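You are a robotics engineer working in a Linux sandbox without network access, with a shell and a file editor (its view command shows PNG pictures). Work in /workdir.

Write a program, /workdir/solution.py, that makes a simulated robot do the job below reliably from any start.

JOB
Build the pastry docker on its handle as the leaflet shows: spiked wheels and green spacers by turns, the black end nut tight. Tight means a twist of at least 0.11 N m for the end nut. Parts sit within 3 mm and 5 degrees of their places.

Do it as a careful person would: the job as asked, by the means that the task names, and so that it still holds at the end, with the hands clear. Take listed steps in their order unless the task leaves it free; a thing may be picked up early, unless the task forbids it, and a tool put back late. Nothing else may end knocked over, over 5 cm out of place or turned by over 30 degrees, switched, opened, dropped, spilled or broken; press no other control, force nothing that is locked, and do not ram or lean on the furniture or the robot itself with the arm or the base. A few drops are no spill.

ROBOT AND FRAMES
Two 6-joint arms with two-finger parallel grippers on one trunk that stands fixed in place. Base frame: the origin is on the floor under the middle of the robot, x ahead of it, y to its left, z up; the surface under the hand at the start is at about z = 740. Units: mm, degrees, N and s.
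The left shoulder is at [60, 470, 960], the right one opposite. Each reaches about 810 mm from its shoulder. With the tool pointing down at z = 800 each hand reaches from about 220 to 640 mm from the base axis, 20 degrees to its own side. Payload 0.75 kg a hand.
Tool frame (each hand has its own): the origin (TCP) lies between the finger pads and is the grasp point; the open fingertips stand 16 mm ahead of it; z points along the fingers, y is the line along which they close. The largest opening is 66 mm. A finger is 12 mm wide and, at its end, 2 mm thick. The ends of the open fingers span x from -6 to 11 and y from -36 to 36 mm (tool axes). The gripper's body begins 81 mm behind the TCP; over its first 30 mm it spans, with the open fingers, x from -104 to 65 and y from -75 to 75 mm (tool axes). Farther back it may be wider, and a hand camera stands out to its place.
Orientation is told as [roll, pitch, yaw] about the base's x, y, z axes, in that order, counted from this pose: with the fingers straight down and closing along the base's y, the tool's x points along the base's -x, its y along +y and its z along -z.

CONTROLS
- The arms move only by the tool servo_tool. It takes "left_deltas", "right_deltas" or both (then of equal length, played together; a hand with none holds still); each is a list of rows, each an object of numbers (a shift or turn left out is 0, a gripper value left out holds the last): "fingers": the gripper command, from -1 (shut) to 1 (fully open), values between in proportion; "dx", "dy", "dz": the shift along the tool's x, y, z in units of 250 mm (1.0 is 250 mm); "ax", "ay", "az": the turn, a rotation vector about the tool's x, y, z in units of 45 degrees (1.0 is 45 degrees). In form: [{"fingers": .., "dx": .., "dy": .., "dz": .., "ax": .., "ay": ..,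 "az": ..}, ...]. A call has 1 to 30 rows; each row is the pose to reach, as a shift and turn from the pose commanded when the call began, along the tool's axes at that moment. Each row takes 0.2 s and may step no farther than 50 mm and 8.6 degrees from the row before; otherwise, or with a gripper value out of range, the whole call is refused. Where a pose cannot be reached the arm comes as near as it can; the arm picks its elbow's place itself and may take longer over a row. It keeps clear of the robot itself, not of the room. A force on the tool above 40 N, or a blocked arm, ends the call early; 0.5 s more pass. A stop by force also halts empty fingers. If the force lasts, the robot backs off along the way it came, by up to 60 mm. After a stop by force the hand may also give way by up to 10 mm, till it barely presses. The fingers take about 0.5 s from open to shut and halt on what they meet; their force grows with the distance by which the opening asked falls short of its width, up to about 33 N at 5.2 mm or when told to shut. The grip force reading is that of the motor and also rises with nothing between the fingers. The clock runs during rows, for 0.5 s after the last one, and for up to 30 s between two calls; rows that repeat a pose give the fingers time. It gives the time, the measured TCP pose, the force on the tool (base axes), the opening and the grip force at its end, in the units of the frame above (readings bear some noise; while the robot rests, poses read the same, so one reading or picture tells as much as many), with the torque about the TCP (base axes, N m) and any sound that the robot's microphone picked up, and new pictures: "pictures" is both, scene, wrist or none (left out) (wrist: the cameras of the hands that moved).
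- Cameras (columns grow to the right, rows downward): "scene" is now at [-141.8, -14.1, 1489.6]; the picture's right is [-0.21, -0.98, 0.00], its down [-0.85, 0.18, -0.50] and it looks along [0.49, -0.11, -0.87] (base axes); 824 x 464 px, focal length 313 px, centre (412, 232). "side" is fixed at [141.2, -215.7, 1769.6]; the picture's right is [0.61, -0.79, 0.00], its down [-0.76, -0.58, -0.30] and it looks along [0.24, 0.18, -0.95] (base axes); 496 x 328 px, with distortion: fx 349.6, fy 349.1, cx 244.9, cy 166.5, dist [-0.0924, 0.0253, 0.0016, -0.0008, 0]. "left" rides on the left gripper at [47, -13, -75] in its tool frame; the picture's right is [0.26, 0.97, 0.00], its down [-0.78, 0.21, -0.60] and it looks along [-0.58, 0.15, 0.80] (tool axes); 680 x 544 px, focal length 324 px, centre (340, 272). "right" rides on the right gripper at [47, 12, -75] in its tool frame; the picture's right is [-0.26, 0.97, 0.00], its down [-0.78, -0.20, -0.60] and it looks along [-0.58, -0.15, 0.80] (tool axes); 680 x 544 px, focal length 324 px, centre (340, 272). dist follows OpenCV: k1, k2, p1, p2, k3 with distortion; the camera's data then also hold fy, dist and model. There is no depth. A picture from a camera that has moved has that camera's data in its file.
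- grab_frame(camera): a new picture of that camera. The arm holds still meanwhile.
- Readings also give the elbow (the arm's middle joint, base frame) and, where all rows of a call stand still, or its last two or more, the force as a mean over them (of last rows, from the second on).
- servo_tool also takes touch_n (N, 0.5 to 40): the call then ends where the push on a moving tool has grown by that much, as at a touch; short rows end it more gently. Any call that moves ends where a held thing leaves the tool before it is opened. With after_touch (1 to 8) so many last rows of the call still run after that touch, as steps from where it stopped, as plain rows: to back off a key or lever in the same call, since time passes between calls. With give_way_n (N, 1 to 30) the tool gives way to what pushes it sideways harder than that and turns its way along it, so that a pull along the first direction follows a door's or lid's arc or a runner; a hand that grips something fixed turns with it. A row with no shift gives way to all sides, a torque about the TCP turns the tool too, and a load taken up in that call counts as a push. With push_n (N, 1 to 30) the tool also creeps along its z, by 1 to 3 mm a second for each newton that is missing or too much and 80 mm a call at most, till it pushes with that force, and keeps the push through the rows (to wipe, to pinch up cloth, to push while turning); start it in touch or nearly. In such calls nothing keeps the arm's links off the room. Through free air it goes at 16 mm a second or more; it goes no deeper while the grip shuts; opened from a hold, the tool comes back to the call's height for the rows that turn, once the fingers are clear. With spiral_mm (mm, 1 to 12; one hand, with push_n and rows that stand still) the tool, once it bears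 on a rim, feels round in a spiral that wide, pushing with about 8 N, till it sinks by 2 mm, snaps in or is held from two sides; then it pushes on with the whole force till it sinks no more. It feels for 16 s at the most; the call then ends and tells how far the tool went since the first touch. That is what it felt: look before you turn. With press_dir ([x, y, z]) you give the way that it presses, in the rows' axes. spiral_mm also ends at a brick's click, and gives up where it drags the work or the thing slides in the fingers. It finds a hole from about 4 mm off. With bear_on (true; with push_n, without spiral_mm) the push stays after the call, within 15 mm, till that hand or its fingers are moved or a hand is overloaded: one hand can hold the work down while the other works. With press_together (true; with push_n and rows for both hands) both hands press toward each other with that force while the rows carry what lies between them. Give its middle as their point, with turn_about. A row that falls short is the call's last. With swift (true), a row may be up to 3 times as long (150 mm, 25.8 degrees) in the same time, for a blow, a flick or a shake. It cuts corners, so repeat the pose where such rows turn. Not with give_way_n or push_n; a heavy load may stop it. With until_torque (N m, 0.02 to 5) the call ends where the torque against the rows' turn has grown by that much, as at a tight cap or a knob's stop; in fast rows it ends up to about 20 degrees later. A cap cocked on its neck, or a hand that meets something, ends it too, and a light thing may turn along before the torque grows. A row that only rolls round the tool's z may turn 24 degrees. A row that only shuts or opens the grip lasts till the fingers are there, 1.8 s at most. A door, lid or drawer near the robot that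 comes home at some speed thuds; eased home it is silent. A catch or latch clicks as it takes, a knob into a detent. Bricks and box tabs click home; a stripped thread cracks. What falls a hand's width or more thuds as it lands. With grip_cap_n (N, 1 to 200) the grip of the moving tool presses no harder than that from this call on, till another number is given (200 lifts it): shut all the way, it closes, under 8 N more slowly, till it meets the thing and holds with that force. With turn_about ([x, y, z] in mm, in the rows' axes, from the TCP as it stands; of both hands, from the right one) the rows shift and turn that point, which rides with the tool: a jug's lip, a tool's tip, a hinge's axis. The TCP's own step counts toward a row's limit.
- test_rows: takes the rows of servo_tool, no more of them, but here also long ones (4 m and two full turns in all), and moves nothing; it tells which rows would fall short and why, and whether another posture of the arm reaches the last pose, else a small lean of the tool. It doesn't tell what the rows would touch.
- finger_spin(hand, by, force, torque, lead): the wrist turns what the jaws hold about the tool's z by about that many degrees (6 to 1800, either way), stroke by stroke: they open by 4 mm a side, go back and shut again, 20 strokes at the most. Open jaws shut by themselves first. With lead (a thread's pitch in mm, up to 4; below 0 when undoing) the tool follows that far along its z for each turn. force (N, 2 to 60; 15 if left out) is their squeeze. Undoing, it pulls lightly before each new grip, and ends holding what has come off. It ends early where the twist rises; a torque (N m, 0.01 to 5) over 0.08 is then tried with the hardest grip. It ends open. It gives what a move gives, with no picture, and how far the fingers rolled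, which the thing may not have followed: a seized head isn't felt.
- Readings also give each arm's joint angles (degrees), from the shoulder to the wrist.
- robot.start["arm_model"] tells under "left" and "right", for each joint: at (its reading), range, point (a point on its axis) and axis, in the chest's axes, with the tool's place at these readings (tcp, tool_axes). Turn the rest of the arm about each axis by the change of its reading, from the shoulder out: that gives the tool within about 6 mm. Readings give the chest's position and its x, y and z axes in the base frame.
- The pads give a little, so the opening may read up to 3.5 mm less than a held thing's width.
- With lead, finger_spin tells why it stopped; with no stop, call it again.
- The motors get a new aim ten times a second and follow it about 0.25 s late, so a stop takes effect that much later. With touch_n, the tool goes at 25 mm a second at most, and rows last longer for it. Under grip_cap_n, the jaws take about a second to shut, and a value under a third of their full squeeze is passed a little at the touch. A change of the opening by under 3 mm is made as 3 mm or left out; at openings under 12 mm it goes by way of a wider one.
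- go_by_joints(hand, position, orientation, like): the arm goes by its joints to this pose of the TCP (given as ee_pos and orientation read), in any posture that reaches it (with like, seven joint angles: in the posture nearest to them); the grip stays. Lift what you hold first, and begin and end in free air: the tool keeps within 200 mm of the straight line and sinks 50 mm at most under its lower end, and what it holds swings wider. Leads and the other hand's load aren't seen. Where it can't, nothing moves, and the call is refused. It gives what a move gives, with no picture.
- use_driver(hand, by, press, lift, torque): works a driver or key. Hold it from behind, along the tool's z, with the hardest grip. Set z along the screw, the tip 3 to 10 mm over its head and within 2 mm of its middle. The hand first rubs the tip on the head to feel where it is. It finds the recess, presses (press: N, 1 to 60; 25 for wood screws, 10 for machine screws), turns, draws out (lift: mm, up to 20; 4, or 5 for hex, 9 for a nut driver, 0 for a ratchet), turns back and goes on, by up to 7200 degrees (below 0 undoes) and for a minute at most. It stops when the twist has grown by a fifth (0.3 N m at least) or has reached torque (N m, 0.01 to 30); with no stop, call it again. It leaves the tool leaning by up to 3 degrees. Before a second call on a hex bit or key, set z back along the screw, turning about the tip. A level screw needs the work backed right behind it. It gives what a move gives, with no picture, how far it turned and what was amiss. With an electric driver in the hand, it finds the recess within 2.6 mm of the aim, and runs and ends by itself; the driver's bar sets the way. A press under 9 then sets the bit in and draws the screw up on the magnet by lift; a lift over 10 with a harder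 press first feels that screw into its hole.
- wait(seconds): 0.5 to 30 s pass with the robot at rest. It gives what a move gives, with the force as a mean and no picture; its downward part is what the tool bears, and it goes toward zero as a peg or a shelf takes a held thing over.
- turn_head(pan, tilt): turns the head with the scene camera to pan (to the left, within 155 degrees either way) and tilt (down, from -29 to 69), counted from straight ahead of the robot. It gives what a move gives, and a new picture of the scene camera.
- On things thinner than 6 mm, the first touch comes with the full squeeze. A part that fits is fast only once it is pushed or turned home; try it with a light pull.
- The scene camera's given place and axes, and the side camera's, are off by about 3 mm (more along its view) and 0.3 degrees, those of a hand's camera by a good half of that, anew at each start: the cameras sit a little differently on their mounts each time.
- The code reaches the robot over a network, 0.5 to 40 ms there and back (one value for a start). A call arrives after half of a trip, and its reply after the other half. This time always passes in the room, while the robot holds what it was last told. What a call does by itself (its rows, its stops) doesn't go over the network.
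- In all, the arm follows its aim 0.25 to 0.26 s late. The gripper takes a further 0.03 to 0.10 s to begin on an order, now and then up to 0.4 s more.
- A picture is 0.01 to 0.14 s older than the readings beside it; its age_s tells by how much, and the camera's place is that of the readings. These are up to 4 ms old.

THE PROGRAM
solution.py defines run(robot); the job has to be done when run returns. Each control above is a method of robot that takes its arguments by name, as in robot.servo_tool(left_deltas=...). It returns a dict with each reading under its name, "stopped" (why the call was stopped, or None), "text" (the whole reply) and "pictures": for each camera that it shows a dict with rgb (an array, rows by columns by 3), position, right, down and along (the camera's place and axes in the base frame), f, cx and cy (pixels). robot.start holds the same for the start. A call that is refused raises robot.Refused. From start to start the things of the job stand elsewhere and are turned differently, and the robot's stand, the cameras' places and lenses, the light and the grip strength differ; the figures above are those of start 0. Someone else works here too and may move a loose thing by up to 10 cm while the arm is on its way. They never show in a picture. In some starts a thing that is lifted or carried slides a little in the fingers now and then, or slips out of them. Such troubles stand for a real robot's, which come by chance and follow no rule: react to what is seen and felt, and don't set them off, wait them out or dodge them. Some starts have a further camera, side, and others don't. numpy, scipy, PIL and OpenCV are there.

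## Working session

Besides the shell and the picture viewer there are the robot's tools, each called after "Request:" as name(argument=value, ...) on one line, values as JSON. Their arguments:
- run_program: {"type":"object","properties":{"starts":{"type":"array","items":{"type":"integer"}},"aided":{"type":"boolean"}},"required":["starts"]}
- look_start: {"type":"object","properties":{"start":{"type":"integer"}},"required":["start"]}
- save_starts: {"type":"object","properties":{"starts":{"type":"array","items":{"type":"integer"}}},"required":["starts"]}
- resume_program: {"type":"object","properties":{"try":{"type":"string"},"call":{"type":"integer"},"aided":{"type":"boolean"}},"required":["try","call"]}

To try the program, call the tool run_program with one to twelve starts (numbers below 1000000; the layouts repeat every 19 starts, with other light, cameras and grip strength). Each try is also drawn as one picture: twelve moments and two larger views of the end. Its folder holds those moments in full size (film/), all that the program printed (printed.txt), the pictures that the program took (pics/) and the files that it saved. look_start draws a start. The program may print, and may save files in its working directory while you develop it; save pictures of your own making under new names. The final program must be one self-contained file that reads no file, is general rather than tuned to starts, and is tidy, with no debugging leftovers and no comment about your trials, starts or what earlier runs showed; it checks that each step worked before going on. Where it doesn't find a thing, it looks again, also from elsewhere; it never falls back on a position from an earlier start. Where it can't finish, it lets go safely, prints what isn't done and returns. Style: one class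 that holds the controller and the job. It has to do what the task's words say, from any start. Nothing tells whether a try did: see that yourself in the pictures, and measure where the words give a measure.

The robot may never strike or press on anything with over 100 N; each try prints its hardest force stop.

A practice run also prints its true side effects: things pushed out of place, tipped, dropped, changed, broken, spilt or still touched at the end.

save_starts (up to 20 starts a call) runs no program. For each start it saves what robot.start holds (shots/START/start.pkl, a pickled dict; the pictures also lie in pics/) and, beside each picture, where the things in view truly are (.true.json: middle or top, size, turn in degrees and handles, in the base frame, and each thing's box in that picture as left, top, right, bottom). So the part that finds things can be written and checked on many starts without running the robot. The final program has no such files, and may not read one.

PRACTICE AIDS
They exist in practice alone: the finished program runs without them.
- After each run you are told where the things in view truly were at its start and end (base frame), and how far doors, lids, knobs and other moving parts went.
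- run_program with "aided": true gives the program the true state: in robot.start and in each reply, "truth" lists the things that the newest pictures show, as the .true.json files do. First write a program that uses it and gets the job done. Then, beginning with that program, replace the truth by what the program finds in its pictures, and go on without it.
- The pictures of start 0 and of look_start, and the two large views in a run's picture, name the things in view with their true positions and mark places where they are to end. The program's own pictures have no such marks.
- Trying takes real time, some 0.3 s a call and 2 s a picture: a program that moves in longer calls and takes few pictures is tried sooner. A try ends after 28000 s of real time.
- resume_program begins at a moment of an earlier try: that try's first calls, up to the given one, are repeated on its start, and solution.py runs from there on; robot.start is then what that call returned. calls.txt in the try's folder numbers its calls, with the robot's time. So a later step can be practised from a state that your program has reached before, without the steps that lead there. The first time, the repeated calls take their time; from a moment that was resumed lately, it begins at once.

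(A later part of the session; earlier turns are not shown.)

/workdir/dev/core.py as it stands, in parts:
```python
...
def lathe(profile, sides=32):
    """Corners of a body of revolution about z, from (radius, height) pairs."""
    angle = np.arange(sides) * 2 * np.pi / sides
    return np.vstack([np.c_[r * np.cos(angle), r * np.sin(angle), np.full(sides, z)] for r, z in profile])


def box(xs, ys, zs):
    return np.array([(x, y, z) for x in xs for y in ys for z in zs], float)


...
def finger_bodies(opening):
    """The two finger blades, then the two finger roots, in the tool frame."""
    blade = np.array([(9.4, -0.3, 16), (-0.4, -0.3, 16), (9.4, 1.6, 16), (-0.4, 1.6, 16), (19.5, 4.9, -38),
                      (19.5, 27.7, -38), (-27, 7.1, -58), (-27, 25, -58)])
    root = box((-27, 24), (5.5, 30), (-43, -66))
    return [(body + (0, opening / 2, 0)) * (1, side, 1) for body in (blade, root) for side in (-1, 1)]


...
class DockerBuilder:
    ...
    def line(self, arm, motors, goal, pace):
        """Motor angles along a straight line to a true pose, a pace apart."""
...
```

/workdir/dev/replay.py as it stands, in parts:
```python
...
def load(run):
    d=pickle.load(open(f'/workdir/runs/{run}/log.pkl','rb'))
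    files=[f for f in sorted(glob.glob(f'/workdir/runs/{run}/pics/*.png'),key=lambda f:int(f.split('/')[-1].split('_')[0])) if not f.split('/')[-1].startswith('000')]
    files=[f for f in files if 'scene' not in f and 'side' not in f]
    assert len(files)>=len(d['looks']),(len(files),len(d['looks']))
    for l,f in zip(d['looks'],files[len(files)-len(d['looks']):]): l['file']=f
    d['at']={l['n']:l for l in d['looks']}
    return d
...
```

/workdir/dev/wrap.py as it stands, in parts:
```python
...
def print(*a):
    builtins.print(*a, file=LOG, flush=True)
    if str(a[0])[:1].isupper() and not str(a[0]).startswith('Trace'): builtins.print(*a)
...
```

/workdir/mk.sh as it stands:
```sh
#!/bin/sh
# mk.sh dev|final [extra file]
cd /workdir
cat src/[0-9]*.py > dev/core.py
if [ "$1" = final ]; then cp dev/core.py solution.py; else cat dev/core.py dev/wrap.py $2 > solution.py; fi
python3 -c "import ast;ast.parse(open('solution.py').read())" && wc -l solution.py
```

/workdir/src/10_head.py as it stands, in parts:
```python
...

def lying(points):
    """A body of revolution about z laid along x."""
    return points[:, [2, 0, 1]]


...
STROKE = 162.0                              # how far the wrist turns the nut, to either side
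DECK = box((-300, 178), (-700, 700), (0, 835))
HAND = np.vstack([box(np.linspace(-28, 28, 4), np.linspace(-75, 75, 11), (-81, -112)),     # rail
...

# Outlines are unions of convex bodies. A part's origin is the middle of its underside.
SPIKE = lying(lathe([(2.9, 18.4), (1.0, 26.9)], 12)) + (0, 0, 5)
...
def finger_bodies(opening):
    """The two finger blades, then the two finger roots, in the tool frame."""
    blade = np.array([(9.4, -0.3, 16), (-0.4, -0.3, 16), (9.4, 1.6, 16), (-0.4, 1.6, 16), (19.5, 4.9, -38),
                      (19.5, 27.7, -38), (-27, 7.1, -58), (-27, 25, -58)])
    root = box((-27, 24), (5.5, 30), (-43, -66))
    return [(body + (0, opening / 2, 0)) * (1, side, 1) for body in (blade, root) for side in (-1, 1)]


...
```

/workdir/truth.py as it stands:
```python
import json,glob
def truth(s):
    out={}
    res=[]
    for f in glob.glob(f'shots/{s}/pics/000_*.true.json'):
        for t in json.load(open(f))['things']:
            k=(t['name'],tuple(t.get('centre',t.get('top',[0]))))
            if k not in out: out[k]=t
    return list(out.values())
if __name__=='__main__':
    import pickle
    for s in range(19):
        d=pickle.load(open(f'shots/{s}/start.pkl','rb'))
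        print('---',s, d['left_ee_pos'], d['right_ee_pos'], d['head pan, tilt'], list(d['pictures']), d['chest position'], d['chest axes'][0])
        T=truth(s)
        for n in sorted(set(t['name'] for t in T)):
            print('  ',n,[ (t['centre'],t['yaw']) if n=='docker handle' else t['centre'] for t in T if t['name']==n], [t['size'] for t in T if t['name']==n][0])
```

```bash
cd /workdir && cat src/40_plan.py
```

```text
    # ------------------------------------------------------------ planning

    def clearance(self, arm, tool, opening, besides=None, stack_top=None):
        """How far the hand, its load and the forearm stay from all things but one part."""
        fingers = np.vstack([(body[:, None] * share + body * (1 - share)).reshape(-1, 3)
                             for body in finger_bodies(opening) for share in (0.15, 0.4)])
        load = carry(arm.held.grip, drum(arm.held.kind)) if arm.held else np.zeros((0, 3))
        wrist = carry(tool, arm.wrist)
        forearm = np.linspace(wrist, (wrist + arm.shoulder) / 2, 12) - (0, 0, 40)
        points = np.vstack([carry(tool, np.vstack([HAND, fingers, load])), forearm])
        gaps = [gap_to_box(points, DECK)]
        gaps += [gap_to_post(points - self.place_of(part), KINDS[part.kind].radius, KINDS[part.kind].height)
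                 for part in self.parts if part is not besides]
        if self.cradle_found:
            local = carry(inverse(self.cradle()), points)
            gaps += [gap_to_box(local, body) for body in CRADLE + HANDLE]
            gaps.append(gap_to_post(local, KINDS["wheel"].radius, stack_top or self.stack_top()))
            foot = max(LEAFLET_FOOT, carry(inverse(self.cradle()), tool[:3, 3])[0] + 45)
            gaps.append((foot + LEAFLET_LEAN * local[:, 2] - local[:, 0]).min())
        return min(gaps)

    @staticmethod
    def grasp_pose(name, place, yaw, pitch):
        """The tool's pose with the fingertips just over the table, on either side of a part."""
        axes = tool_axes(yaw, pitch)
        height = TABLE + 1.0 - (box((-0.4, 9.4), (0,), (FINGERTIP,)) @ axes[2]).min()
        across = KINDS[name].seat - 0.06 * pitch
        along = (TABLE + 5 - height - across * axes[2, 0]) / axes[2, 2]
        return pose((*(place - axes @ (across, 0, along))[:2], height), axes)

    def aim_grasp(self, grasp):
        """Fits a grasp to its part. An upright pad spans two of a wheel's spikes; a leaning one takes one squarely."""
        if grasp.part.kind == "wheel":
            spike = grasp.part.yaw + (0 if grasp.pitch else 15)
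            grasp.yaw += (spike - grasp.yaw + 15) % 30 - 15
        grasp.tool = self.grasp_pose(grasp.part.kind, self.place_of(grasp.part), grasp.yaw, grasp.pitch)

    def grasp_cost(self, arm, name, tool, besides=None, stack_top=None):
        """What a cramped or stretched grasp costs; endless where it cannot be done."""
        stretch = np.linalg.norm(carry(tool, arm.wrist) - arm.shoulder)
        room = self.clearance(arm, tool, KINDS[name].opening, besides, stack_top) if stretch < REACH else 0
        if room < 3 or any(self.motors_for(arm, nudged(tool, (0, 0, up))) is None for up in (0, HOVER)):
            return np.inf
        return 5 * max(0, 14 - room) + max(0, stretch - REACH + 20)

    def plan_grasp(self, part, former=None, stack_top=None):
        """The cheapest way to take a part, or None. Only an upright right hand goes on to the axle."""
        options = []
        for arm in self.arms.values():
            for pitch in (0, 8, -8, 15, -15, 22, -22, 30, -30, 36, -36, -42):
                for yaw in range(-180, 180, 30 if part.kind == "wheel" else 15):
                    option = Record(part=part, arm=arm, yaw=yaw, pitch=pitch, direct=arm.hand == "right" and not pitch)
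                    self.aim_grasp(option)
                    option.cost = (0 if option.direct else 35) + 0.8 * abs(pitch) + 0.15 * abs(option.yaw)
                    if former and self.same_grasp(option, former):
                        option.cost -= 20
                    options.append(option)
        best = Record(cost=np.inf)
        for option in sorted(options, key=lambda option: option.cost):
            if option.cost >= best.cost:
                break
            option.cost += self.grasp_cost(option.arm, part.kind, option.tool, part, stack_top)
            best = min(best, option, key=lambda option: option.cost)
        return best if np.isfinite(best.cost) else None

    @staticmethod
    def same_grasp(grasp, other):
        return grasp.arm is other.arm and grasp.pitch == other.pitch and abs(grasp.yaw - other.yaw) < 10

    def plan_relay(self, arm, yaw, pitch):
        """Where, and at what yaw, to set a held part down so that the right hand can take it upright."""
        name, best = arm.held.kind, Record(cost=np.inf)
        options = [Record(place=place, yaw=turned, cost=np.linalg.norm(place - self.tool(arm)[:3, 3]) / 20 + cost)
                   for place in box(np.arange(262, 480, 15), np.arange(-330, 40, 15), (TABLE,))
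                   for turned, cost in ((yaw, 0), (0, 10), (-45 * arm.side, 10))]
        for option in sorted(options, key=lambda option: option.cost):
            if option.cost >= best.cost:
                break
            option.cost += self.grasp_cost(arm, name, self.grasp_pose(name, option.place, option.yaw, pitch))
            if option.cost < best.cost:
                option.cost += self.grasp_cost(self.arms["right"], name, self.grasp_pose(name, option.place, 0, 0),
                                               stack_top=SHOULDER)
            best = min(best, option, key=lambda option: option.cost)
        if not np.isfinite(best.cost):
            raise Setback(f"there is no free place to set a {name} down")
        return best.place, best.yaw

    def overhead(self, arm, tool):
        """The pose above this one at the height of travel, drawn in where the arm is too short."""
        raised = nudged(tool, (0, 0, max(0.0, TRAVEL_HEIGHT - tool[2, 3])))
        wrist = carry(raised, arm.wrist) - arm.shoulder
        span = np.sqrt((REACH - 6) ** 2 - wrist[2] ** 2)
        return nudged(raised, -wrist * (1, 1, 0) * max(0.0, 1 - span / np.linalg.norm(wrist[:2])))

    def travel(self, arm, goal):
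        """Takes the tool to a pose: directly where the way is clear, else over the top of everything."""
        ends = [self.motors_for(arm, tool) for tool in (goal, self.overhead(arm, goal))]
        if ends[0] is None or ends[1] is None:
            raise Setback(f"the {arm.hand} arm cannot reach that far")
        path = self.sweep(arm, arm.motors, ends[0], 25)
        gaps = [self.clearance(arm, self.tool(arm, motors), arm.opening) for motors in [arm.motors] + path]
        if min(gaps) < min(12, gaps[0] - 1, gaps[-1] - 1) or min(gaps) < 3:
            path = self.line(arm, arm.motors, self.overhead(arm, self.tool(arm)), 25)
            path += self.sweep(arm, path[-1], ends[1], 30)
            path += self.line(arm, path[-1], goal, 25)
        self.follow(arm, path, settle=1)

    def park(self, arm):
        """Takes a hand to its own side, out of the way."""
        parked = pose((270, 340 * arm.side, 980), tool_axes(0))
        if np.linalg.norm(difference(self.tool(arm), parked)[:3]) > 40:
            self.slide(arm, self.overhead(arm, self.tool(arm)), 25)
            self.travel(arm, parked)

    def make_room(self, arm):
        self.park(self.arms["left" if arm.hand == "right" else "right"])
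```

```bash
cd /workdir && cat src/50_job.py; cat dev/wrap.py
```

```text
    # ------------------------------------------------------------ fetching a part

    def survey(self, hand, places):
        """Looks the table over from a few places."""
        arm = self.arms[hand]
        self.make_room(arm)
        for x, y, z, yaw, pitch in places[hand]:
            goal = pose((x, y, z), tool_axes(yaw, pitch))
            if self.motors_for(arm, goal) is not None:
                self.travel(arm, goal)
                self.look(arm)

    def choose(self, name, most_doubts):
        """The best grasp of any part of a kind, or None. A part that the growing stack would block comes first."""
        best = (np.inf, None)
        for part in self.parts:
            place = self.place_of(part)
            doubts = sum(kind == name and np.linalg.norm(place - where) < 25 for kind, where in self.doubts)
            local = carry(inverse(self.cradle()), place)
            maybe_drawn = local[0] > LEAFLET_FOOT - 20 and not part.solid
            grasp = part.kind == name and doubts <= most_doubts and not maybe_drawn and self.plan_grasp(part)
            if grasp:
                later = self.plan_grasp(part, stack_top=SHOULDER) if np.linalg.norm(local) < 140 else grasp
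                urgency = 3 * (later.cost - grasp.cost) if later else 300
                cost = grasp.cost - urgency + 30 * doubts + 100 / (1 + part.seen) ** 2
                best = min(best, (cost, grasp), key=lambda option: option[0])
        return best[1]

    def find(self, name):
        """A grasp of a part of a kind, if need be after looking the table over again."""
        grasp = self.choose(name, 1)
        for places in (SURVEY, SECOND_SURVEY):
            for hand in reversed(HANDS) if name == "wheel" else HANDS:
                if not grasp:
                    self.survey(hand, places)
                    grasp = self.choose(name, 1 if places is SURVEY and hand == "right" else ATTEMPTS)
        if not grasp:
            raise Setback(f"no {name} was found within reach")
        return grasp

    def look_at(self, arm, part):
        if not any(other is part for other in self.look(arm).parts):
            self.drop_part(part)
            raise Setback(f"the {part.kind} is not where it was seen")

    def hover(self, grasp):
        """Brings a hand over a part and plans the grasp anew from what it sees there."""
        for _ in range(4):
            self.make_room(grasp.arm)
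            self.travel(grasp.arm, nudged(grasp.tool, (0, 0, HOVER)))
            self.look_at(grasp.arm, grasp.part)
            former, grasp = grasp, self.plan_grasp(grasp.part, grasp)
            if not grasp:
                break
            if self.same_grasp(grasp, former) and np.linalg.norm(difference(grasp.tool, former.tool)[:3]) < 15:
                return grasp
        raise Setback(f"there is no way to take the {former.part.kind}")

    def land(self, arm, goal, within):
        """Brings the tool to a pose at the table without bearing down on it. Tells whether it got down."""
        self.slide(arm, goal, 6)
        if self.tool(arm)[2, 3] < goal[2, 3] + 6:
            self.place_exactly(arm, goal, (within, 1.0), tries=2)
        short = self.tool(arm)[2, 3] - goal[2, 3]
        if short > 1.0:
            self.follow(arm, [arm.motors])
        if short < 3.5:
            self.place_exactly(arm, nudged(goal, (0, 0, max(short, 0.0))), (within, 1.2), tries=4)
        return short < 3.5

    def pick(self, grasp):
        """Takes a part off the table, looking at it twice on the way. Returns the grasp that holds it."""
        part, kind = grasp.part, KINDS[grasp.part.kind]
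        self.doubts.append((part.kind, self.place_of(part)))
        grasp = self.hover(grasp)
        arm, close = grasp.arm, (0, 0, kind.height + 14)
        if abs(arm.opening - kind.opening) > 3:
            self.set_fingers(arm, kind.opening)
        self.slide(arm, nudged(grasp.tool, close), settle=1)
        self.look_at(arm, part)
        self.aim_grasp(grasp)
        if self.clearance(arm, grasp.tool, kind.opening, part) < 1:
            raise Setback(f"there is no room to take the {part.kind}")
        self.place_exactly(arm, nudged(grasp.tool, close), (2.5, 6))
        if not self.land(arm, grasp.tool, kind.play):
            raise Setback(f"the fingers do not get down beside the {part.kind}")
        self.take_hold(arm, part.kind, pose(self.place_of(part), rotation((0, 0, part.yaw))))
        self.drop_part(part)
        self.doubts.pop()
        self.slide(arm, nudged(grasp.tool, (0, 0, 35)), 10, settle=1)
        self.see_held(arm, self.snap(arm))
        return grasp

    def take_hold(self, arm, name, where):
        grip = inverse(self.tool(arm)) @ where
        self.set_fingers(arm, 0)
        if abs(arm.opening + 1.5 - 2 * KINDS[name].radius) > 4:
            raise Setback(f"the fingers did not close on the {name}")
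        arm.held = Record(kind=name, grip=nudged(grip, (0, -grip[1, 3], 0)))

    def let_go(self, arm, opening):
        arm.held = None
        self.set_fingers(arm, opening)

    def set_down(self, arm):
        """Sets the held part down where the right hand can take it upright."""
        name = arm.held.kind
        pitch = np.degrees(np.arcsin(self.tool(arm)[2, 0]))
        place, yaw = self.plan_relay(arm, self.yaw_of(arm), pitch)
        axes = tool_axes(yaw, pitch)
        self.travel(arm, pose(place + (0, 0, 35) - axes @ arm.held.grip[:3, 3], axes))
        self.see_held(arm, self.look(arm))
        goal = pose(place - axes @ arm.held.grip[:3, 3], axes)
        self.land(arm, goal, 6)
        self.let_go(arm, KINDS[name].opening)
        self.add_part(name, place).solid = True
        self.slide(arm, nudged(goal, (0, 0, HOVER)), settle=1)
        self.look(arm)

    def fetch(self, name):
        """Gets a part of a kind into the upright right hand."""
        for _ in range(3):
            grasp = self.pick(self.find(name))
            if grasp.direct:
                return
            self.set_down(grasp.arm)
        raise Setback(f"the right hand cannot take the {name} upright")

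    # ------------------------------------------------------------ at the axle

    def yaw_of(self, arm):
        return heading(self.tool(arm)[:3, 1] @ rotation((0, 0, 90)))

    def height_of_held(self, arm):
        return (self.tool(arm) @ arm.held.grip)[2, 3] - TABLE

    def on_axle(self, height):
        """The point of the axle's line at a height over the table."""
        return carry(self.cradle(), (0, 0, height)) + self.tip * min(1.0, height / AXLE_TIP)

    def over_axle(self, arm, height, yaw=None):
        """The right hand's pose that has the held part, or one that it might hold, round the axle."""
        grip = arm.held.grip[:3, 3] if arm.held else (4, 0, FINGERTIP + 1)
        axes = tool_axes(self.state[14] + 15 if yaw is None else yaw)
        return pose(self.on_axle(height) - axes @ grip, axes)

    def go_to_axle(self, arm, goal):
        """Brings the hand to the axle, and with the posture the joint errors that were measured there."""
        self.make_room(arm)
        self.travel(arm, goal)
        self.state[arm.errors], self.state[12:15] = self.state_at_axle[arm.errors], self.state_at_axle[12:15]

    def measure_axle(self):
        """Looks the table over, then measures the cradle from the posture in which the right hand works at it."""
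        arm = self.arms["right"]
        for hand in reversed(HANDS):
            self.survey(hand, SURVEY)
        if not self.cradle_found:
            self.survey("right", SECOND_SURVEY)
        if not self.cradle_found:
            raise Setback("the handle's cradle was not found")
        shown = []
        for height in (50, 24, 8):
            self.travel(arm, self.over_axle(arm, AXLE_TIP + height))
            shown.append(self.look(arm).shows_cradle)
        if not any(shown[1:]):
            self.cradle_found = False
            raise Setback("the handle's cradle is not where it was seen")
        self.state_at_axle = self.state[:15].copy()

    def beside_tip(self, arm, yaw, aside=(38, 9.5)):
        """The pose from which the camera looks straight down on the tip, past the held part."""
        axes = self.over_axle(arm, AXLE_TIP, yaw)[:3, :3]
        return pose(self.on_axle(AXLE_TIP + 7) - axes @ (*aside, arm.held.grip[2, 3]), axes)

    def meet_tip(self, arm, yaw, within, depth):
        """Lines the held part up with the tip by sight and lowers it that far past the tip's end."""
        for aside in ((38, 9.5), (36, 20), (36, -3)):
            self.place_exactly(arm, self.beside_tip(arm, yaw, aside), (3, 3))
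            view = self.snap(arm)
            if self.see_held(arm, view) and self.see_tip(arm, view):
                break
        else:
            raise Setback(f"the {arm.held.kind} and the axle's tip cannot be made out")
        goal = self.over_axle(arm, AXLE_TIP + 3.5, yaw)
        goal = nudged(goal, difference(self.tool(arm), self.tool(arm, self.dip(arm, 3.5)))[:3] * (1, 1, 0))
        self.slide(arm, nudged(goal, (0, 0, 1.5)), 12)
        self.place_exactly(arm, goal, (within, 1.5), tries=12)
        self.follow(arm, [self.dip(arm, self.height_of_held(arm) - AXLE_TIP + depth)])

    def thread(self, arm):
        """Lowers the held part along the axle on to the stack and lets go of it."""
        self.go_to_axle(arm, self.beside_tip(arm, None))
        low = max(self.stack_top() + 2, LOWEST_RELEASE)
        for _ in range(4):
            self.meet_tip(arm, None, 1.1, 7)
            if self.height_of_held(arm) < AXLE_TIP - 3.5:
                self.slide(arm, self.over_axle(arm, low), 9)
                if self.height_of_held(arm) < low + 4:
                    self.let_go(arm, FULL_OPENING)
                    self.slide(arm, self.over_axle(arm, AXLE_TIP + 10))
                    return
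            self.slide(arm, self.over_axle(arm, AXLE_TIP + 9), 12)
        raise Setback(f"the {arm.held.kind} does not go on the axle")

    def is_on_axle(self, arm, name):
        """Looks whether a part of a kind has come to lie on top of the stack."""
        height = AXLE_TIP + (20 if name == "nut" else 10)
        if np.linalg.norm(difference(self.tool(arm), self.over_axle(arm, height))) > 15:
            self.go_to_axle(arm, self.over_axle(arm, height))
        for yaw in (15, -15):
            self.place_exactly(arm, self.over_axle(arm, height, self.state[14] + yaw), (12, 6))
            view = self.snap(arm)
            if name == "nut":
                self.nut = self.see_between_fingers(arm, view, name, pose(self.on_axle(NUT_SEAT + 4)))
            if self.nut is not None or name != "nut" and self.see_on_stack(arm, view, name):
                return True
        return False

    # ------------------------------------------------------------ the nut

    def start_nut(self, arm):
        """Sets the held nut on the tip and gives it a first turn, until its thread has caught."""
        self.go_to_axle(arm, self.over_axle(arm, AXLE_TIP + 16))
        for _ in range(3):
            self.place_exactly(arm, self.over_axle(arm, AXLE_TIP + 9, self.yaw_of(arm)), (8, 3))
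            self.roll(arm, -STROKE, 23)
            self.meet_tip(arm, self.yaw_of(arm), 0.5, 2.3)
            self.roll(arm, STROKE, 11, until_torque=0.1)
            if self.holds_fast(arm):
                self.nut = self.tool(arm) @ arm.held.grip
                return
        self.slide(arm, self.over_axle(arm, AXLE_TIP + 12, self.yaw_of(arm)))
        raise Setback("the nut's thread does not catch")

    def holds_fast(self, arm):
        """Pulls lightly on the nut: if its thread has caught, the wheels come along."""
        height, before = self.height_of_held(arm), self.snap(arm)
        for _ in range(4):
            if self.height_of_held(arm) < height + 2.5:
                self.follow(arm, [self.dip(arm, self.height_of_held(arm) - height - 4)])
        if not self.came_along(arm, before, self.snap(arm)):
            return False
        self.follow(arm, [self.dip(arm, self.height_of_held(arm) - height)])
        return True

    def regrip_nut(self, arm):
        """Lets go of the nut, turns the wrist back, finds the nut and takes it round its middle."""
        self.let_go(arm, KINDS["nut"].opening)
        self.roll(arm, -STROKE, 23)
        for _ in range(3):
            seen = self.see_between_fingers(arm, self.snap(arm), "nut", self.nut)
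            self.nut = self.nut if seen is None else seen
            axes = tool_axes(self.yaw_of(arm))
            goal = pose(np.r_[self.nut[:2, 3], TABLE + NUT_SEAT] - axes @ (KINDS["nut"].seat, 0, FINGERTIP), axes)
            near = np.linalg.norm(difference(goal, self.tool(arm))[:3]) < 10
            self.place_exactly(arm, goal, (0.9, 1.3))
            if seen is not None and near:
                break
        self.take_hold(arm, "nut", self.nut)

    def try_twist(self, arm, idle):
        """Turns the held nut on in small steps. Returns the twist that it bears over the last two of them."""
        twists = []
        while len(twists) < 2 or len(twists) < 8 and 0.04 < min(twists[-2:]) < TWIST + TWIST_MARGIN:
            self.roll(arm, arm.command[5] + 3, 3)
            twists.append(arm.twist - idle)
        return min(twists[-2:])

    def tighten_nut(self, arm):
        """Runs the nut down stroke by stroke, until it is on its seat and bears the twist."""
        idle = []
        for _ in range(16):
            self.regrip_nut(arm)
            if self.nut[2, 3] < TABLE + NUT_SEAT + 2:
                self.twist = self.try_twist(arm, np.median(idle) if idle else IDLE_TWIST)
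                if self.twist >= TWIST + TWIST_MARGIN:
                    return self.let_go(arm, FULL_OPENING)
            if not self.roll(arm, STROKE, 11, until_torque=0.1):
                idle.append(arm.twist)
            self.nut = pose((self.tool(arm) @ arm.held.grip)[:3, 3])
        raise Setback("the nut does not get tight")

    # ------------------------------------------------------------ the whole job

    def recover(self):
        """Empties the hands and raises them: a part on the axle stays there, any other is set down."""
        for arm in self.arms.values():
            if arm.held and self.nut is None:
                self.slide(arm, self.overhead(arm, self.tool(arm)))
                self.set_down(arm)
            if arm.fingers < -0.9:
                self.let_go(arm, min(FULL_OPENING, max(arm.opening + 20, 36)))
            if self.tool(arm)[2, 3] < TRAVEL_HEIGHT - 10:
                self.slide(arm, self.overhead(arm, self.tool(arm)), settle=1)
            if self.cradle_found:
                self.look(arm)

    def put_on(self, name, again):
        """Puts the next part on the axle, unless an earlier attempt has left it there."""
        arm = self.arms["right"]
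        if not (again and self.is_on_axle(arm, name)):
            self.fetch(name)
            if name == "nut":
                self.start_nut(arm)
            else:
                self.thread(arm)
                if not self.is_on_axle(arm, name):
                    raise Setback(f"the {name} is not on the stack")
        if name == "nut":
            self.tighten_nut(arm)
        self.stack.append(name)

    def persist(self, step):
        """Does a step of the job, starting it again after each setback. Tells whether it got done."""
        for attempt in range(ATTEMPTS):
            try:
                if attempt:
                    self.recover()
                step(attempt > 0)
                return True
            except (Setback, self.robot.Refused) as setback:
                print(f"Setback: {setback}.")
        return False

    def withdraw(self):
        self.recover()
        for arm in self.arms.values():
            self.park(arm)

    def build(self):
        if self.persist(lambda again: self.measure_axle()):
            for name in ORDER:
                if not self.persist(lambda again: self.put_on(name, again)):
                    break
        clear = self.persist(lambda again: self.withdraw())
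        if len(self.stack) == len(ORDER):
            print(f"The docker is built; its nut bore a twist of {self.twist:.2f} N m.")
        else:
            print("Not done. Still to be put on or tightened: " + ", ".join(ORDER[len(self.stack):]) + ".")
        if not clear:
            print("Not done: the hands could not be emptied and taken clear.")


def run(robot):
    DockerBuilder(robot).build()


# ---------------------------------------------------------------- development wrapper
import pickle, copy, time, traceback
import builtins
LOG = open('log.txt', 'w')
def print(*a):
    builtins.print(*a, file=LOG, flush=True)
    if str(a[0])[:1].isupper() and not str(a[0]).startswith('Trace'): builtins.print(*a)
np.set_printoptions(suppress=True, linewidth=220, precision=1)
NAME = {'spiked wheel': 'wheel', 'green spacer': 'spacer', 'end nut': 'nut'}


class Spy:
    def __init__(s, robot):
        s.robot, s.start, s.Refused, s.n, s.truth, s.log = robot, robot.start, robot.Refused, 0, robot.start.get('truth'), []

    def __getattr__(s, name):
        def call(**kw):
            s.n += 1
            reply = getattr(s.robot, name)(**kw)
            if name == 'grab_frame':
                s.truth = reply.get('truth'); s.picture = reply['pictures']
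            elif name not in ('servo_tool',) or reply['stopped'] or 'sound' in reply or 'heard' in reply['text']:
                print(f'  [{s.n}] {name}', {k: v for k, v in kw.items() if 'deltas' not in k}, 'stopped:', reply['stopped'], '|', ' / '.join(l for l in reply['text'].split('\n') if not l.startswith(('left_', 'right_', 'chest', 'head', 'clock')))[:600])
            s.log.append((s.n, name, kw, {k: v for k, v in reply.items() if k not in ('pictures',)}))
            return reply
        return call


class Dev(DockerBuilder):
    def __init__(s, robot):
        s.looks = []; s.depth = 0
        super().__init__(Spy(robot))

    def say(s, *a):
        print(f"[{s.robot.n} t={s.reply['clock']:.0f}]", *a)

    def snapshot(s):
        return copy.deepcopy({k: v for k, v in s.__dict__.items() if k not in ('robot', 'looks', 'reply')})

    def snap(s, arm):
        before = s.snapshot()
        view = super().snap(arm)
        picture = s.robot.picture[arm.hand]
        s.looks.append(dict(n=s.robot.n, hand=arm.hand, state=before, truth=s.robot.truth, picture={k: v for k, v in picture.items() if k != 'rgb'}))
        return view

    def flying(s):
        if not any(a.held for a in s.arms.values()): return ''
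        c = [t for t in s.robot.log[-1][3].get('truth') or [] if t['name'] in NAME and t['centre'][2] > 750]
        return max(c, key=lambda t: t['centre'][2])['centre'] if c else ''

    def true_cradle(s):
        for t in s.robot.truth or []:
            if t['name'] == 'docker handle':
                a = np.radians(t['yaw'] + 90)
                return np.r_[np.array(t['centre'][:2]) - 83.6 * np.array([np.cos(a), np.sin(a)]), t['yaw'] + 90]

    def look(s, arm):
        before = s.tool(arm); t0 = time.process_time()
        view = super().look(arm)
        text = ''
        for p in view.parts:
            c = [s.place_of(p)[:2] - t['centre'][:2] for t in s.robot.truth or [] if NAME.get(t['name']) == p.kind]
            text += ' ' + p.kind[0] + (str(np.round(min(c, key=np.linalg.norm)).astype(int)) if c else '')
        c = s.true_cradle()
        s.say('look', arm.hand, 'at', s.tool(arm)[:3, 3], 'moved', difference(s.tool(arm), before), 'cradle', view.shows_cradle, '' if c is None else s.state[12:15] - c, text, 'map', ''.join(sorted(p.kind[0] for p in s.parts)), f'{time.process_time() - t0:.1f}s')
        return view

    def see_held(s, arm, view):
        before = arm.held.grip
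        ok = super().see_held(arm, view)
        s.say('  held', ok, s.held_score and round(s.held_score, 2), arm.held.grip[:3, 3] if arm.held else None, 'change', difference(arm.held.grip, before) if arm.held else None, 'opening', arm.opening)
        return ok

    def see_tip(s, arm, view):
        r = super().see_tip(arm, view)
        s.say('  tip', s.tip, r, np.round(np.array(s.tip_score, float) * 100), [(t['centre'], t.get('tilt')) for t in s.robot.truth or [] if t['name'] == 'docker handle'])
        return r

    def follow(s, arm, path, settle=0):
        goal = s.tool(arm, path[-1]); n = len(path)
        r = super().follow(arm, path, settle)
        if VERBOSE: s.say('  move', arm.hand, n, 'to', goal[:3, 3], 'miss', difference(s.tool(arm), goal), 'F', arm.force, s.flying())
        return r

    def see_on_stack(s, arm, view, name):
        r = super().see_on_stack(arm, view, name)
        s.say('  stack', name, r, np.round(s.stack_score, 2).tolist())
        return r

    def came_along(s, *a):
        r = super().came_along(*a)
        s.say('  along', r, np.round(s.along_score, 3).tolist(), s.nut())
        return r

    def nut(s):
        return [(t['centre'], t['yaw'], t.get('tilt')) for t in s.reply.get('truth') or [] if t['name'] in ('end nut', 'docker handle')]

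    def roll(s, arm, angle, pace, **options):
        r = super().roll(arm, angle, pace, **options)
        s.say('  roll', round(angle, 1), pace, options or '', 'j6', round(arm.motors[5], 1), 'tool', s.tool(arm)[:3, 3], 'Fz', arm.force[2], 'Tz', s.reply['right_wrist_torque'][2], 'open', arm.opening, arm.squeeze, r or '', s.nut())
        return r

    def set_fingers(s, arm, opening):
        r = super().set_fingers(arm, opening)
        if VERBOSE or opening == 0: s.say('  fingers', arm.hand, opening, '->', arm.opening, arm.squeeze, 'F', arm.force, s.reply['stopped'] or '')
        return r

    def pick(s, grasp):
        s.say('PICK', grasp.part.kind, s.place_of(grasp.part)[:2], grasp.arm.hand, f'yaw {grasp.yaw:.0f} pitch {grasp.pitch} cost {grasp.cost:.0f}')
        r = super().pick(grasp)
        s.say('picked', r.arm.hand, f'yaw {r.yaw:.0f} pitch {r.pitch} cost {r.cost:.0f}')
        return r


def announce(name):
    def method(s, *a, **k):
        if name not in ('land', 'try_twist'): s.say(name.upper())
        r = getattr(DockerBuilder, name)(s, *a, **k)
        if r is not None and (name, r) != ('land', True): s.say(name, '->', r)
        return r
    setattr(Dev, name, method)


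for _name in ('set_down', 'thread', 'start_nut', 'regrip_nut', 'tighten_nut', 'survey', 'recover', 'is_on_axle', 'land', 'try_twist'):
    announce(_name)
VERBOSE = True


def run(robot):
    b = Dev(robot)
    try:
        b.build()
    except Exception:
        print(traceback.format_exc()); builtins.print(traceback.format_exc()[-200:])
    finally:
        pickle.dump(dict(looks=b.looks, log=b.robot.log, final=b.snapshot(), start={k: v for k, v in robot.start.items()}), open('log.pkl', 'wb'))


def resumed(robot, run, n):
    """A builder in the state that it had before picture n of an earlier try."""
    d = pickle.load(open(f'/workdir/runs/{run}/log.pkl', 'rb'))
    b = Dev.__new__(Dev)
    b.__dict__.update([l for l in d['looks'] if l['n'] == n][0]['state'])
    b.robot = Spy(robot); b.looks = []; b.robot.n = n - 1
    b.robot.log.append((0, 'start', {}, {k: v for k, v in robot.start.items() if k != 'pictures'}))
    b.note(robot.start)
    for hand, arm in b.arms.items():
        if not hasattr(arm, 'command'):
            arm.command = b.solve(arm, commanded(run, n - 1, hand), arm.motors); arm.trim = np.zeros(6)
    return b


def finish(b):
    pickle.dump(dict(looks=b.looks, log=b.robot.log, final=b.snapshot(), start=None), open('log.pkl', 'wb'))

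def commanded(run, upto, hand='right'):
    d = pickle.load(open(f'/workdir/runs/{run}/log.pkl', 'rb'))
    cmd = DockerBuilder.read_pose(d['start'], hand)
    for n, name, kw, r in d['log']:
        if n > upto: break
        rows = kw.get(hand + '_deltas')
        if rows:
            w = rows[-1]
            cmd = cmd @ pose([250 * w.get(k, 0) for k in ('dx', 'dy', 'dz')], rotation([45 * w.get(k, 0) for k in ('ax', 'ay', 'az')]))
        if name == 'servo_tool' and r['stopped']: cmd = DockerBuilder.read_pose(r, hand)
    return cmd
```

```bash
cd /workdir && sed -i 's/def nut(s)/def true_nut(s)/; s/s\.nut()/s.true_nut()/g' dev/wrap.py && cat dev/x9.py && cat dev/t32.py && python3 -c "
import pickle
d=pickle.load(open('runs/021_start5/out.pkl','rb'))
print(len(d))
for x in d[:6]: print(x[0], x[2])
"
```

```text
def run(robot):
    import re
    b = DockerBuilder(robot); b.state[:] = 0
    rng = np.random.default_rng(1); out = []
    for hand, count in (('right', 1300), ('left', 200)):
        arm = b.arms[hand]; y = 230 * arm.side
        origin = inverse(b.read_pose(robot.start, hand))
        while sum(o[0] == hand for o in out) < count:
            yaw, pitch, roll, z = rng.uniform(-180, 180), rng.uniform(-40, 40), rng.uniform(-30, 30), rng.uniform(700, 800)
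            a, e = pose((370, y, z), tool_axes(yaw, pitch, roll)), pose((130, y, z), tool_axes(yaw, pitch, roll))
            ms = [b.motors_for(arm, nudged(a, (dx, 0, 0))) for dx in (0, -100, -170)]
            if any(m is None for m in ms) or np.ptp([m[5] for m in ms]) > 90: continue
            rows = []
            for t in [b.tool(arm, arm.motors + (ms[0] - arm.motors) * k) for k in (0.25, 0.5, 0.75)] + [a, e]:
                step = origin @ t
                rows.append(dict(zip(("dx", "dy", "dz", "ax", "ay", "az"), np.r_[step[:3, 3] / 250, rotation_vector(step) / 45].tolist())))
            out.append((hand, e, robot.test_rows(**{hand + '_deltas': rows})['text']))
    pickle.dump(out, open('out.pkl', 'wb'))
from replay import *
from truth import truth
def world(s,stack=0):
    d=pickle.load(open(f'shots/{s}/start.pkl','rb')); T=truth(s)
    b=DockerBuilder(Fake(d))
    H=[t for t in T if t['name']=='docker handle'][0]; a=np.radians(H['yaw']+90)
    b.state[12:15]=np.r_[np.array(H['centre'][:2])-83.6*np.array([np.cos(a),np.sin(a)]),H['yaw']+90]; b.cradle_found=True
    for t in T:
        if t['name'] in NAME: b.add_part(NAME[t['name']],np.array(t['centre'],float),t['yaw']).solid=True
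    b.stack=ORDER[:stack]
    return b
if __name__=='__main__':
  for s in range(19):
    b=world(s); out=[]; t0=time.time()
    for name in ORDER:
        g=b.choose(name,1)
        if g is None:
            out.append(f'NONE {name} '+str([b.place_of(p)[:2] for p in b.parts if p.kind==name])); b.drop_part([p for p in b.parts if p.kind==name][0])
        else:
            p=b.place_of(g.part)
            if not g.direct or g.cost>25: out.append(f"{name[0]}({p[0]:.0f},{p[1]:.0f}){g.arm.hand[0]} y{g.yaw:.0f} p{g.pitch} r{b.clearance(g.arm,g.tool,KINDS[name].opening,g.part):.0f}")
            b.drop_part(g.part)
            if not g.direct:
                g.arm.held=Record(kind=name,grip=inverse(g.tool)@pose(p)); g.arm.motors=b.motors_for(g.arm,g.tool)
                try: q,y=b.plan_relay(g.arm,g.yaw,g.pitch); out[-1]+=f'>{np.linalg.norm(q-p):.0f}'
                except Setback: out[-1]+='>NOWHERE'
                g.arm.held=None
        b.stack.append(name)
    print(s,' | '.join(o for o in out if ' p0 r' not in o or 'l y' not in o),f'{time.time()-t0:.0f}s')
1500
right right hand would fall short: row 5 (row 5: the arm would meet the robot's body; short by 72.0 mm and 0.0 degrees; no clear posture reaches the last pose from here)
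right right hand would fall short: row 5 (row 5: the arm would meet the robot's body; short by 89.0 mm and 0.0 degrees; no clear posture reaches the last pose from here)
right right hand would fall short: row 5 (row 5: the arm would meet the robot's body; short by 88.0 mm and 0.0 degrees; no clear posture reaches the last pose from here)
right right hand would fall short: row 5 (row 5: the arm would meet the robot's body; short by 188.0 mm and 0.0 degrees; no clear posture reaches the last pose from here)
right right hand would fall short: row 5 (row 5: the arm would meet the robot's body; short by 84.0 mm and 0.0 degrees; no clear posture reaches the last pose from here)
right right hand would fall short: row 5 (row 5: the arm would meet the robot's body; short by 87.0 mm and 0.0 degrees; no clear posture reaches the last pose from here)
```

```bash
cd /workdir && cat > dev/t37.py <<'EOF'
import pickle,re,numpy as np,cv2
d=pickle.load(open('runs/021_start5/out.pkl','rb'))
S=[]
from collections import Counter
why=Counter()
for hand,e,text in d:
    m=re.search(r'row 5: ([^;]*); short by ([\d.]+) mm and ([\d.]+)',text)
    rows=re.search(r'short: rows? ([\d, and]+)',text)
    why[(m and m.group(1), rows and rows.group(1))]+=1
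    if m and 'body' in m.group(1) and rows.group(1).strip()=='5' and float(m.group(3))<0.2:
        f=e.copy(); f[0,3]+=float(m.group(2)); S.append((hand,f))
print(why)
pickle.dump(S,open('dev/limits.pkl','wb'))
xs,ys,zs=np.arange(-130,100,2.),np.arange(-100,101,2.),np.arange(-170,24,2.)
P=np.stack(np.meshgrid(xs,ys,zs,indexing='ij'),-1).reshape(-1,3).astype(np.float32)
idx=np.arange(len(P)); cnt=np.zeros(len(P),int)
for hand,f in S:
    if hand!='right': continue
    w=P[idx]@f[:3,:3].T.astype(np.float32)+f[:3,3].astype(np.float32)
    inside=(w[:,0]<174)&(w[:,2]<832)
    cnt[idx[inside]]+=1
    idx=idx[cnt[idx]<2]
V=np.zeros(len(P),bool); V[idx]=True; V=V.reshape(len(xs),len(ys),len(zs))
tiles=[]
for z in (-40,-56,-64,-68,-72,-76,-80,-84,-90,-96,-104,-116):
    k=int(np.argmin(abs(zs-z))); im=np.repeat(np.repeat(V[:,:,k].T*200,3,0),3,1).astype(np.uint8)
    im=cv2.cvtColor(im,cv2.COLOR_GRAY2BGR)
    for x in range(-120,100,20): cv2.line(im,(int((x+130)*1.5+1),0),(int((x+130)*1.5+1),999),(0,90,0) if x else (0,0,255))
    for y in range(-100,101,20): cv2.line(im,(0,int((y+100)*1.5+1)),(999,int((y+100)*1.5+1)),(0,90,0) if y else (0,0,255))
    cv2.putText(im,f'z={z}',(5,20),0,0.6,(0,255,255),2); tiles.append(im)
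cv2.imwrite('/tmp/o.png',np.vstack([np.hstack(tiles[i:i+4]) for i in (0,4,8)]))
EOF
python3 dev/t37.py
```

```text
Counter({("the arm would meet the robot's body", '5 '): 1360, (None, '4, 5 '): 136, (None, '3, 4, 5 '): 4})
```

View /tmp/o.png

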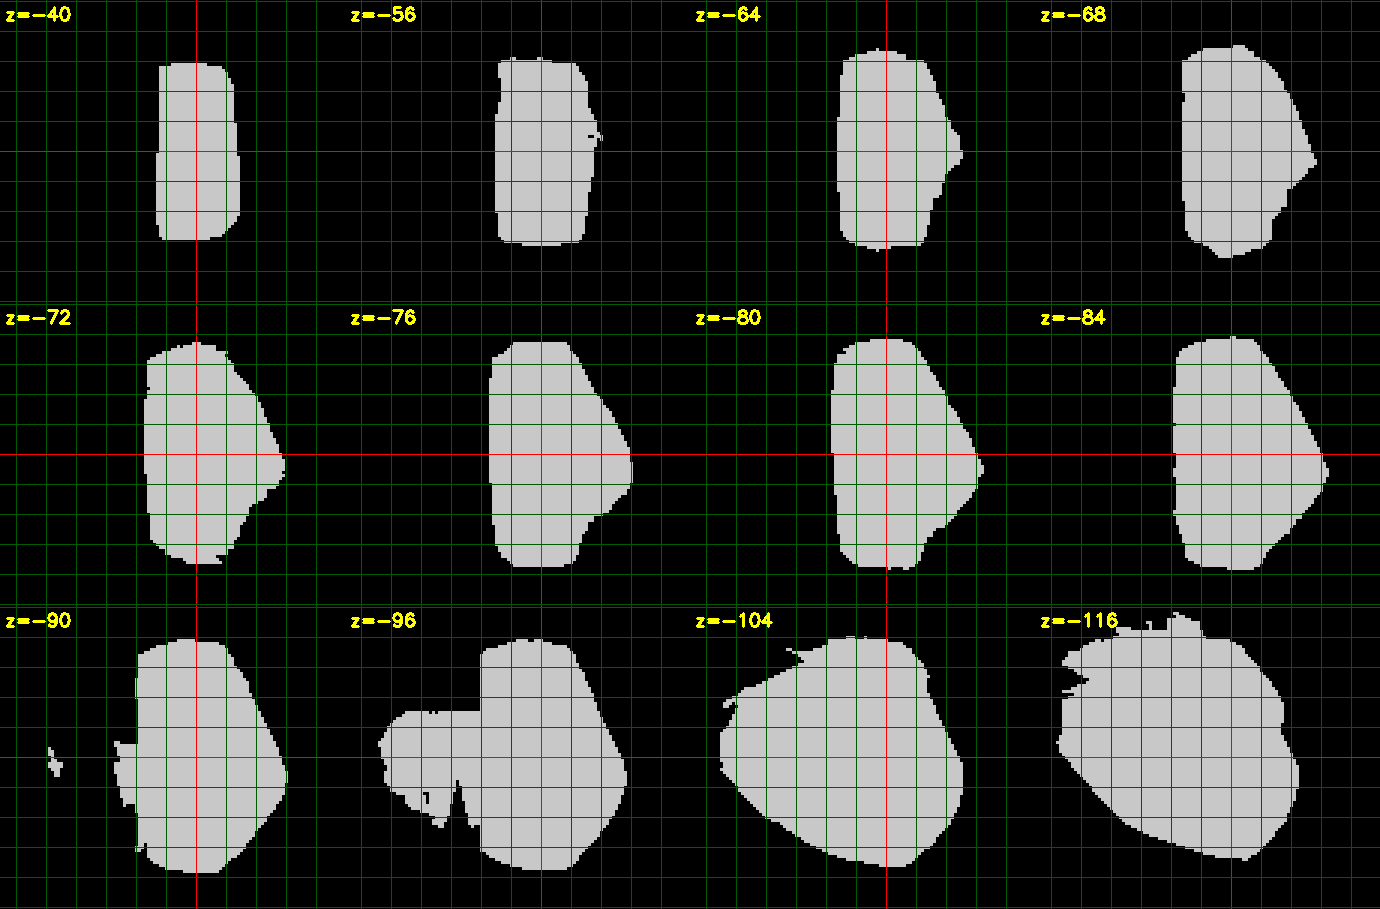

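```bash
cd /workdir && cat > dev/t38.py <<'EOF'
import pickle,numpy as np,sys
sys.path.insert(0,'dev')
from core import *
from scipy.optimize import least_squares
S=pickle.load(open('dev/limits.pkl','rb'))
F=np.array([f for h,f in S]); sgn=np.array([1 if h=='right' else -1 for h,f in S])
def edges(c,n=12):
    t=np.linspace(0,1,n)[:,None,None,None]
    return (c[:,None]*t+c[None]*(1-t)).reshape(-1,3)
def depth(w,X0,Z0):   # signed distance to the deck (positive outside)
    a,b=w[...,0]-X0,w[...,2]-Z0
    return np.where((a>0)&(b>0),np.hypot(a,b),np.maximum(a,b))
def convex_gap(c,X0,Z0):
    # exact signed gap of a convex body (corners c [n,k,3] world) to the deck's quadrant
    th=np.linspace(0,np.pi/2,46); N=np.c_[np.cos(th),np.sin(th)]
    return ((c[...,[0,2]]-(X0,Z0))@N.T).min(axis=1).max(axis=1)
def W(c):
    c=np.asarray(c,float)[None]*np.c_[np.ones(len(F)),sgn,np.ones(len(F))][:,None]
    return np.einsum('nij,nkj->nki',F[:,:3,:3],c)+F[:,None,:3,3]
names='X0 Z0 cx cy cz cr r0 r1 ry rz f0 f1 fy fz h0 hy hz w wz'.split()
p0=np.array([175,833,50,12,-80,13,-28,25,75,-81,-27,24,63,-43,-104,22,-96,35,-140.])
def parts(p):
    X0,Z0,cx,cy,cz,cr,r0,r1,ry,rz,f0,f1,fy,fz,h0,hy,hz,w,wz=p
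    g={'cam':convex_gap(W([(cx,cy,cz)]),X0,Z0)-cr,
       'rail':convex_gap(W(box((r0,r1),(-ry,ry),(rz,-112))),X0,Z0),
       'root':convex_gap(W(box((f0,f1),(-fy,fy),(fz,-66))),X0,Z0),
       'blade':convex_gap(W(np.vstack(finger_bodies(66)[:2])),X0,Z0),
       'housing':convex_gap(W(box((h0,0),(-hy,hy),(hz,-140))),X0,Z0),
       'wrist':convex_gap(W(lathe([(w,wz),(w,-225)],16)),X0,Z0)}
    return g
def res(p): return np.r_[np.min(list(parts(p).values()),axis=0),(p-p0)*0.05]
r=least_squares(res,p0,loss='soft_l1',f_scale=0.7)
print(dict(zip(names,r.x.round(1).tolist())))
g=parts(r.x); G=np.array(list(g.values())); k=G.argmin(0)
for i,n in enumerate(g):
    v=G[i,k==i]
    if len(v): print(n,len(v),np.percentile(v,[0,5,25,50,75,95,100]).round(1))
EOF
python3 dev/t38.py
```

```text
{'X0': 173.2, 'Z0': 832.0, 'cx': 58.1, 'cy': 11.9, 'cz': -82.6, 'cr': 8.7, 'r0': -16.3, 'r1': 16.1, 'ry': 75.9, 'rz': -73.0, 'f0': -26.1, 'f1': 28.2, 'fy': 60.3, 'fz': -42.4, 'h0': -107.6, 'hy': 19.9, 'hz': -98.8, 'w': 36.9, 'wz': -126.8}
cam 127 [-6.3 -2.2 -0.6 -0.1  0.8  2.   3.3]
rail 333 [-8.  -4.6 -1.3  0.   0.9  2.2  3.2]
root 418 [-8.5 -2.  -0.8  0.   0.9  2.4  8. ]
blade 339 [-24.5 -12.3  -2.4   0.1   2.1   5.    8.3]
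housing 131 [-20.5  -8.9  -2.8  -0.1   2.3   4.6   7.2]
wrist 12 [-8.1 -5.9 -1.5 -0.1  1.9  3.9  4.5]
```

```bash
cd /workdir && python3 - <<'EOF'
import re
p='src/10_head.py'; s=open(p).read()
a=s.index("DECK = box"); b=s.index("# Outlines are unions")
s=s[:a]+'''DECK = box((-300, 177), (-700, 700), (0, 834))          # the robot's own front, behind the table
HAND = np.vstack([slab((-17, 17), (-76, 76), (-74, -92, -112)), slab((-28, 28), (-45, 45), (-81, -112)),
                  lathe([(5, -69), (11, -74), (13, -81), (11, -88)], 10) + (53, 12, 0),     # the right camera
                  slab((-107, -30), (-22, 22), (-97, -140)), lathe([(37, z) for z in (-127, -160, -190, -225)], 12)])

'''+s[b:]
s=s.replace('''def lying(points):''','''def slab(xs, ys, zs):
    """Points all over a rectangle at some heights, too close together for a rod to pass between them."""
    return box(*(np.linspace(low, high, int((high - low) / 8) + 2) for low, high in (xs, ys)), zs)


def lying(points):''')
s=s.replace("root = box((-27, 24), (5.5, 30), (-43, -66))","root = box((-27, 27), (5.5, 29), (-42, -66))")
open(p,'w').write(s)
p='src/40_plan.py'; s=open(p).read()
s=s.replace("for share in (0.15, 0.4)])","for share in (0.1, 0.26, 0.42)])")
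s=s.replace("np.vstack([HAND, fingers, load])","np.vstack([HAND * (1, -arm.side, 1), fingers, load])")
open(p,'w').write(s)
EOF
./mk.sh dev && time python3 dev/t32.py
```

```text
1471 solution.py
0 w(469,-26)r y23 p-15 r18>73 | w(534,80)l y-27 p-15 r33>167 1s
1 w(428,5)l y-21 p-8 r29>77 | w(531,45)l y-27 p-22 r42>181 2s
2 w(504,-44)r y39 p-15 r15>77 1s
3 w(409,11)l y1 p-8 r24>89 | w(496,-31)l y-67 p-30 r24>184 2s
4 w(531,-21)l y-21 p-36 r23>119 1s
5 w(229,-117)r y-189 p0 r11 | w(451,-16)r y17 p-15 r40>38 1s
6 w(532,99)l y8 p-15 r48>192 | w(459,1)r y25 p-15 r23>92 | w(548,-19)l y-41 p-36 r31>227 2s
7 w(544,25)l y-12 p-30 r75>143 | n(556,-204)r y90 p-15 r15>98 1s
8 s(218,-242)r y-180 p0 r10 | w(521,14)l y-35 p-22 r45>118 1s
9 s(454,-248)r y90 p0 r6 | w(443,23)l y-8 p-8 r54>72 | s(204,-384)r y0 p30 r20>79 | w(229,-44)r y-4 p15 r20>33 2s
10 w(539,13)l y-40 p-30 r17>145 1s
11 w(227,3)r y-2 p15 r18>35 | n(504,-283)r y-90 p15 r14>213 2s
12 s(207,-103)r y-180 p-8 r6>120 | w(443,202)l y0 p-8 r27>210 | w(440,47)l y18 p-8 r14>119 | w(228,158)l y-4 p15 r18>159 | w(222,10)l y32 p30 r17>102 3s
13 w(493,187)l y13 p-15 r15>232 | w(518,51)l y-37 p-15 r15>197 1s
14 s(472,-259)r y45 p0 r9 | w(455,28)l y-30 p-8 r92>72 1s
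15 w(496,1)l y-27 p-22 r51>100 1s
16 w(550,107)l y4 p-15 r29>212 | w(520,8)l y-23 p-30 r61>153 1s
17 w(429,5)l y-12 p-8 r59>51 | w(514,-49)r y53 p-15 r21>87 1s
18 w(576,24)l y-30 p-36 r20>239 1s
real	0m30.181s
user	0m30.080s
sys	0m0.111s
```

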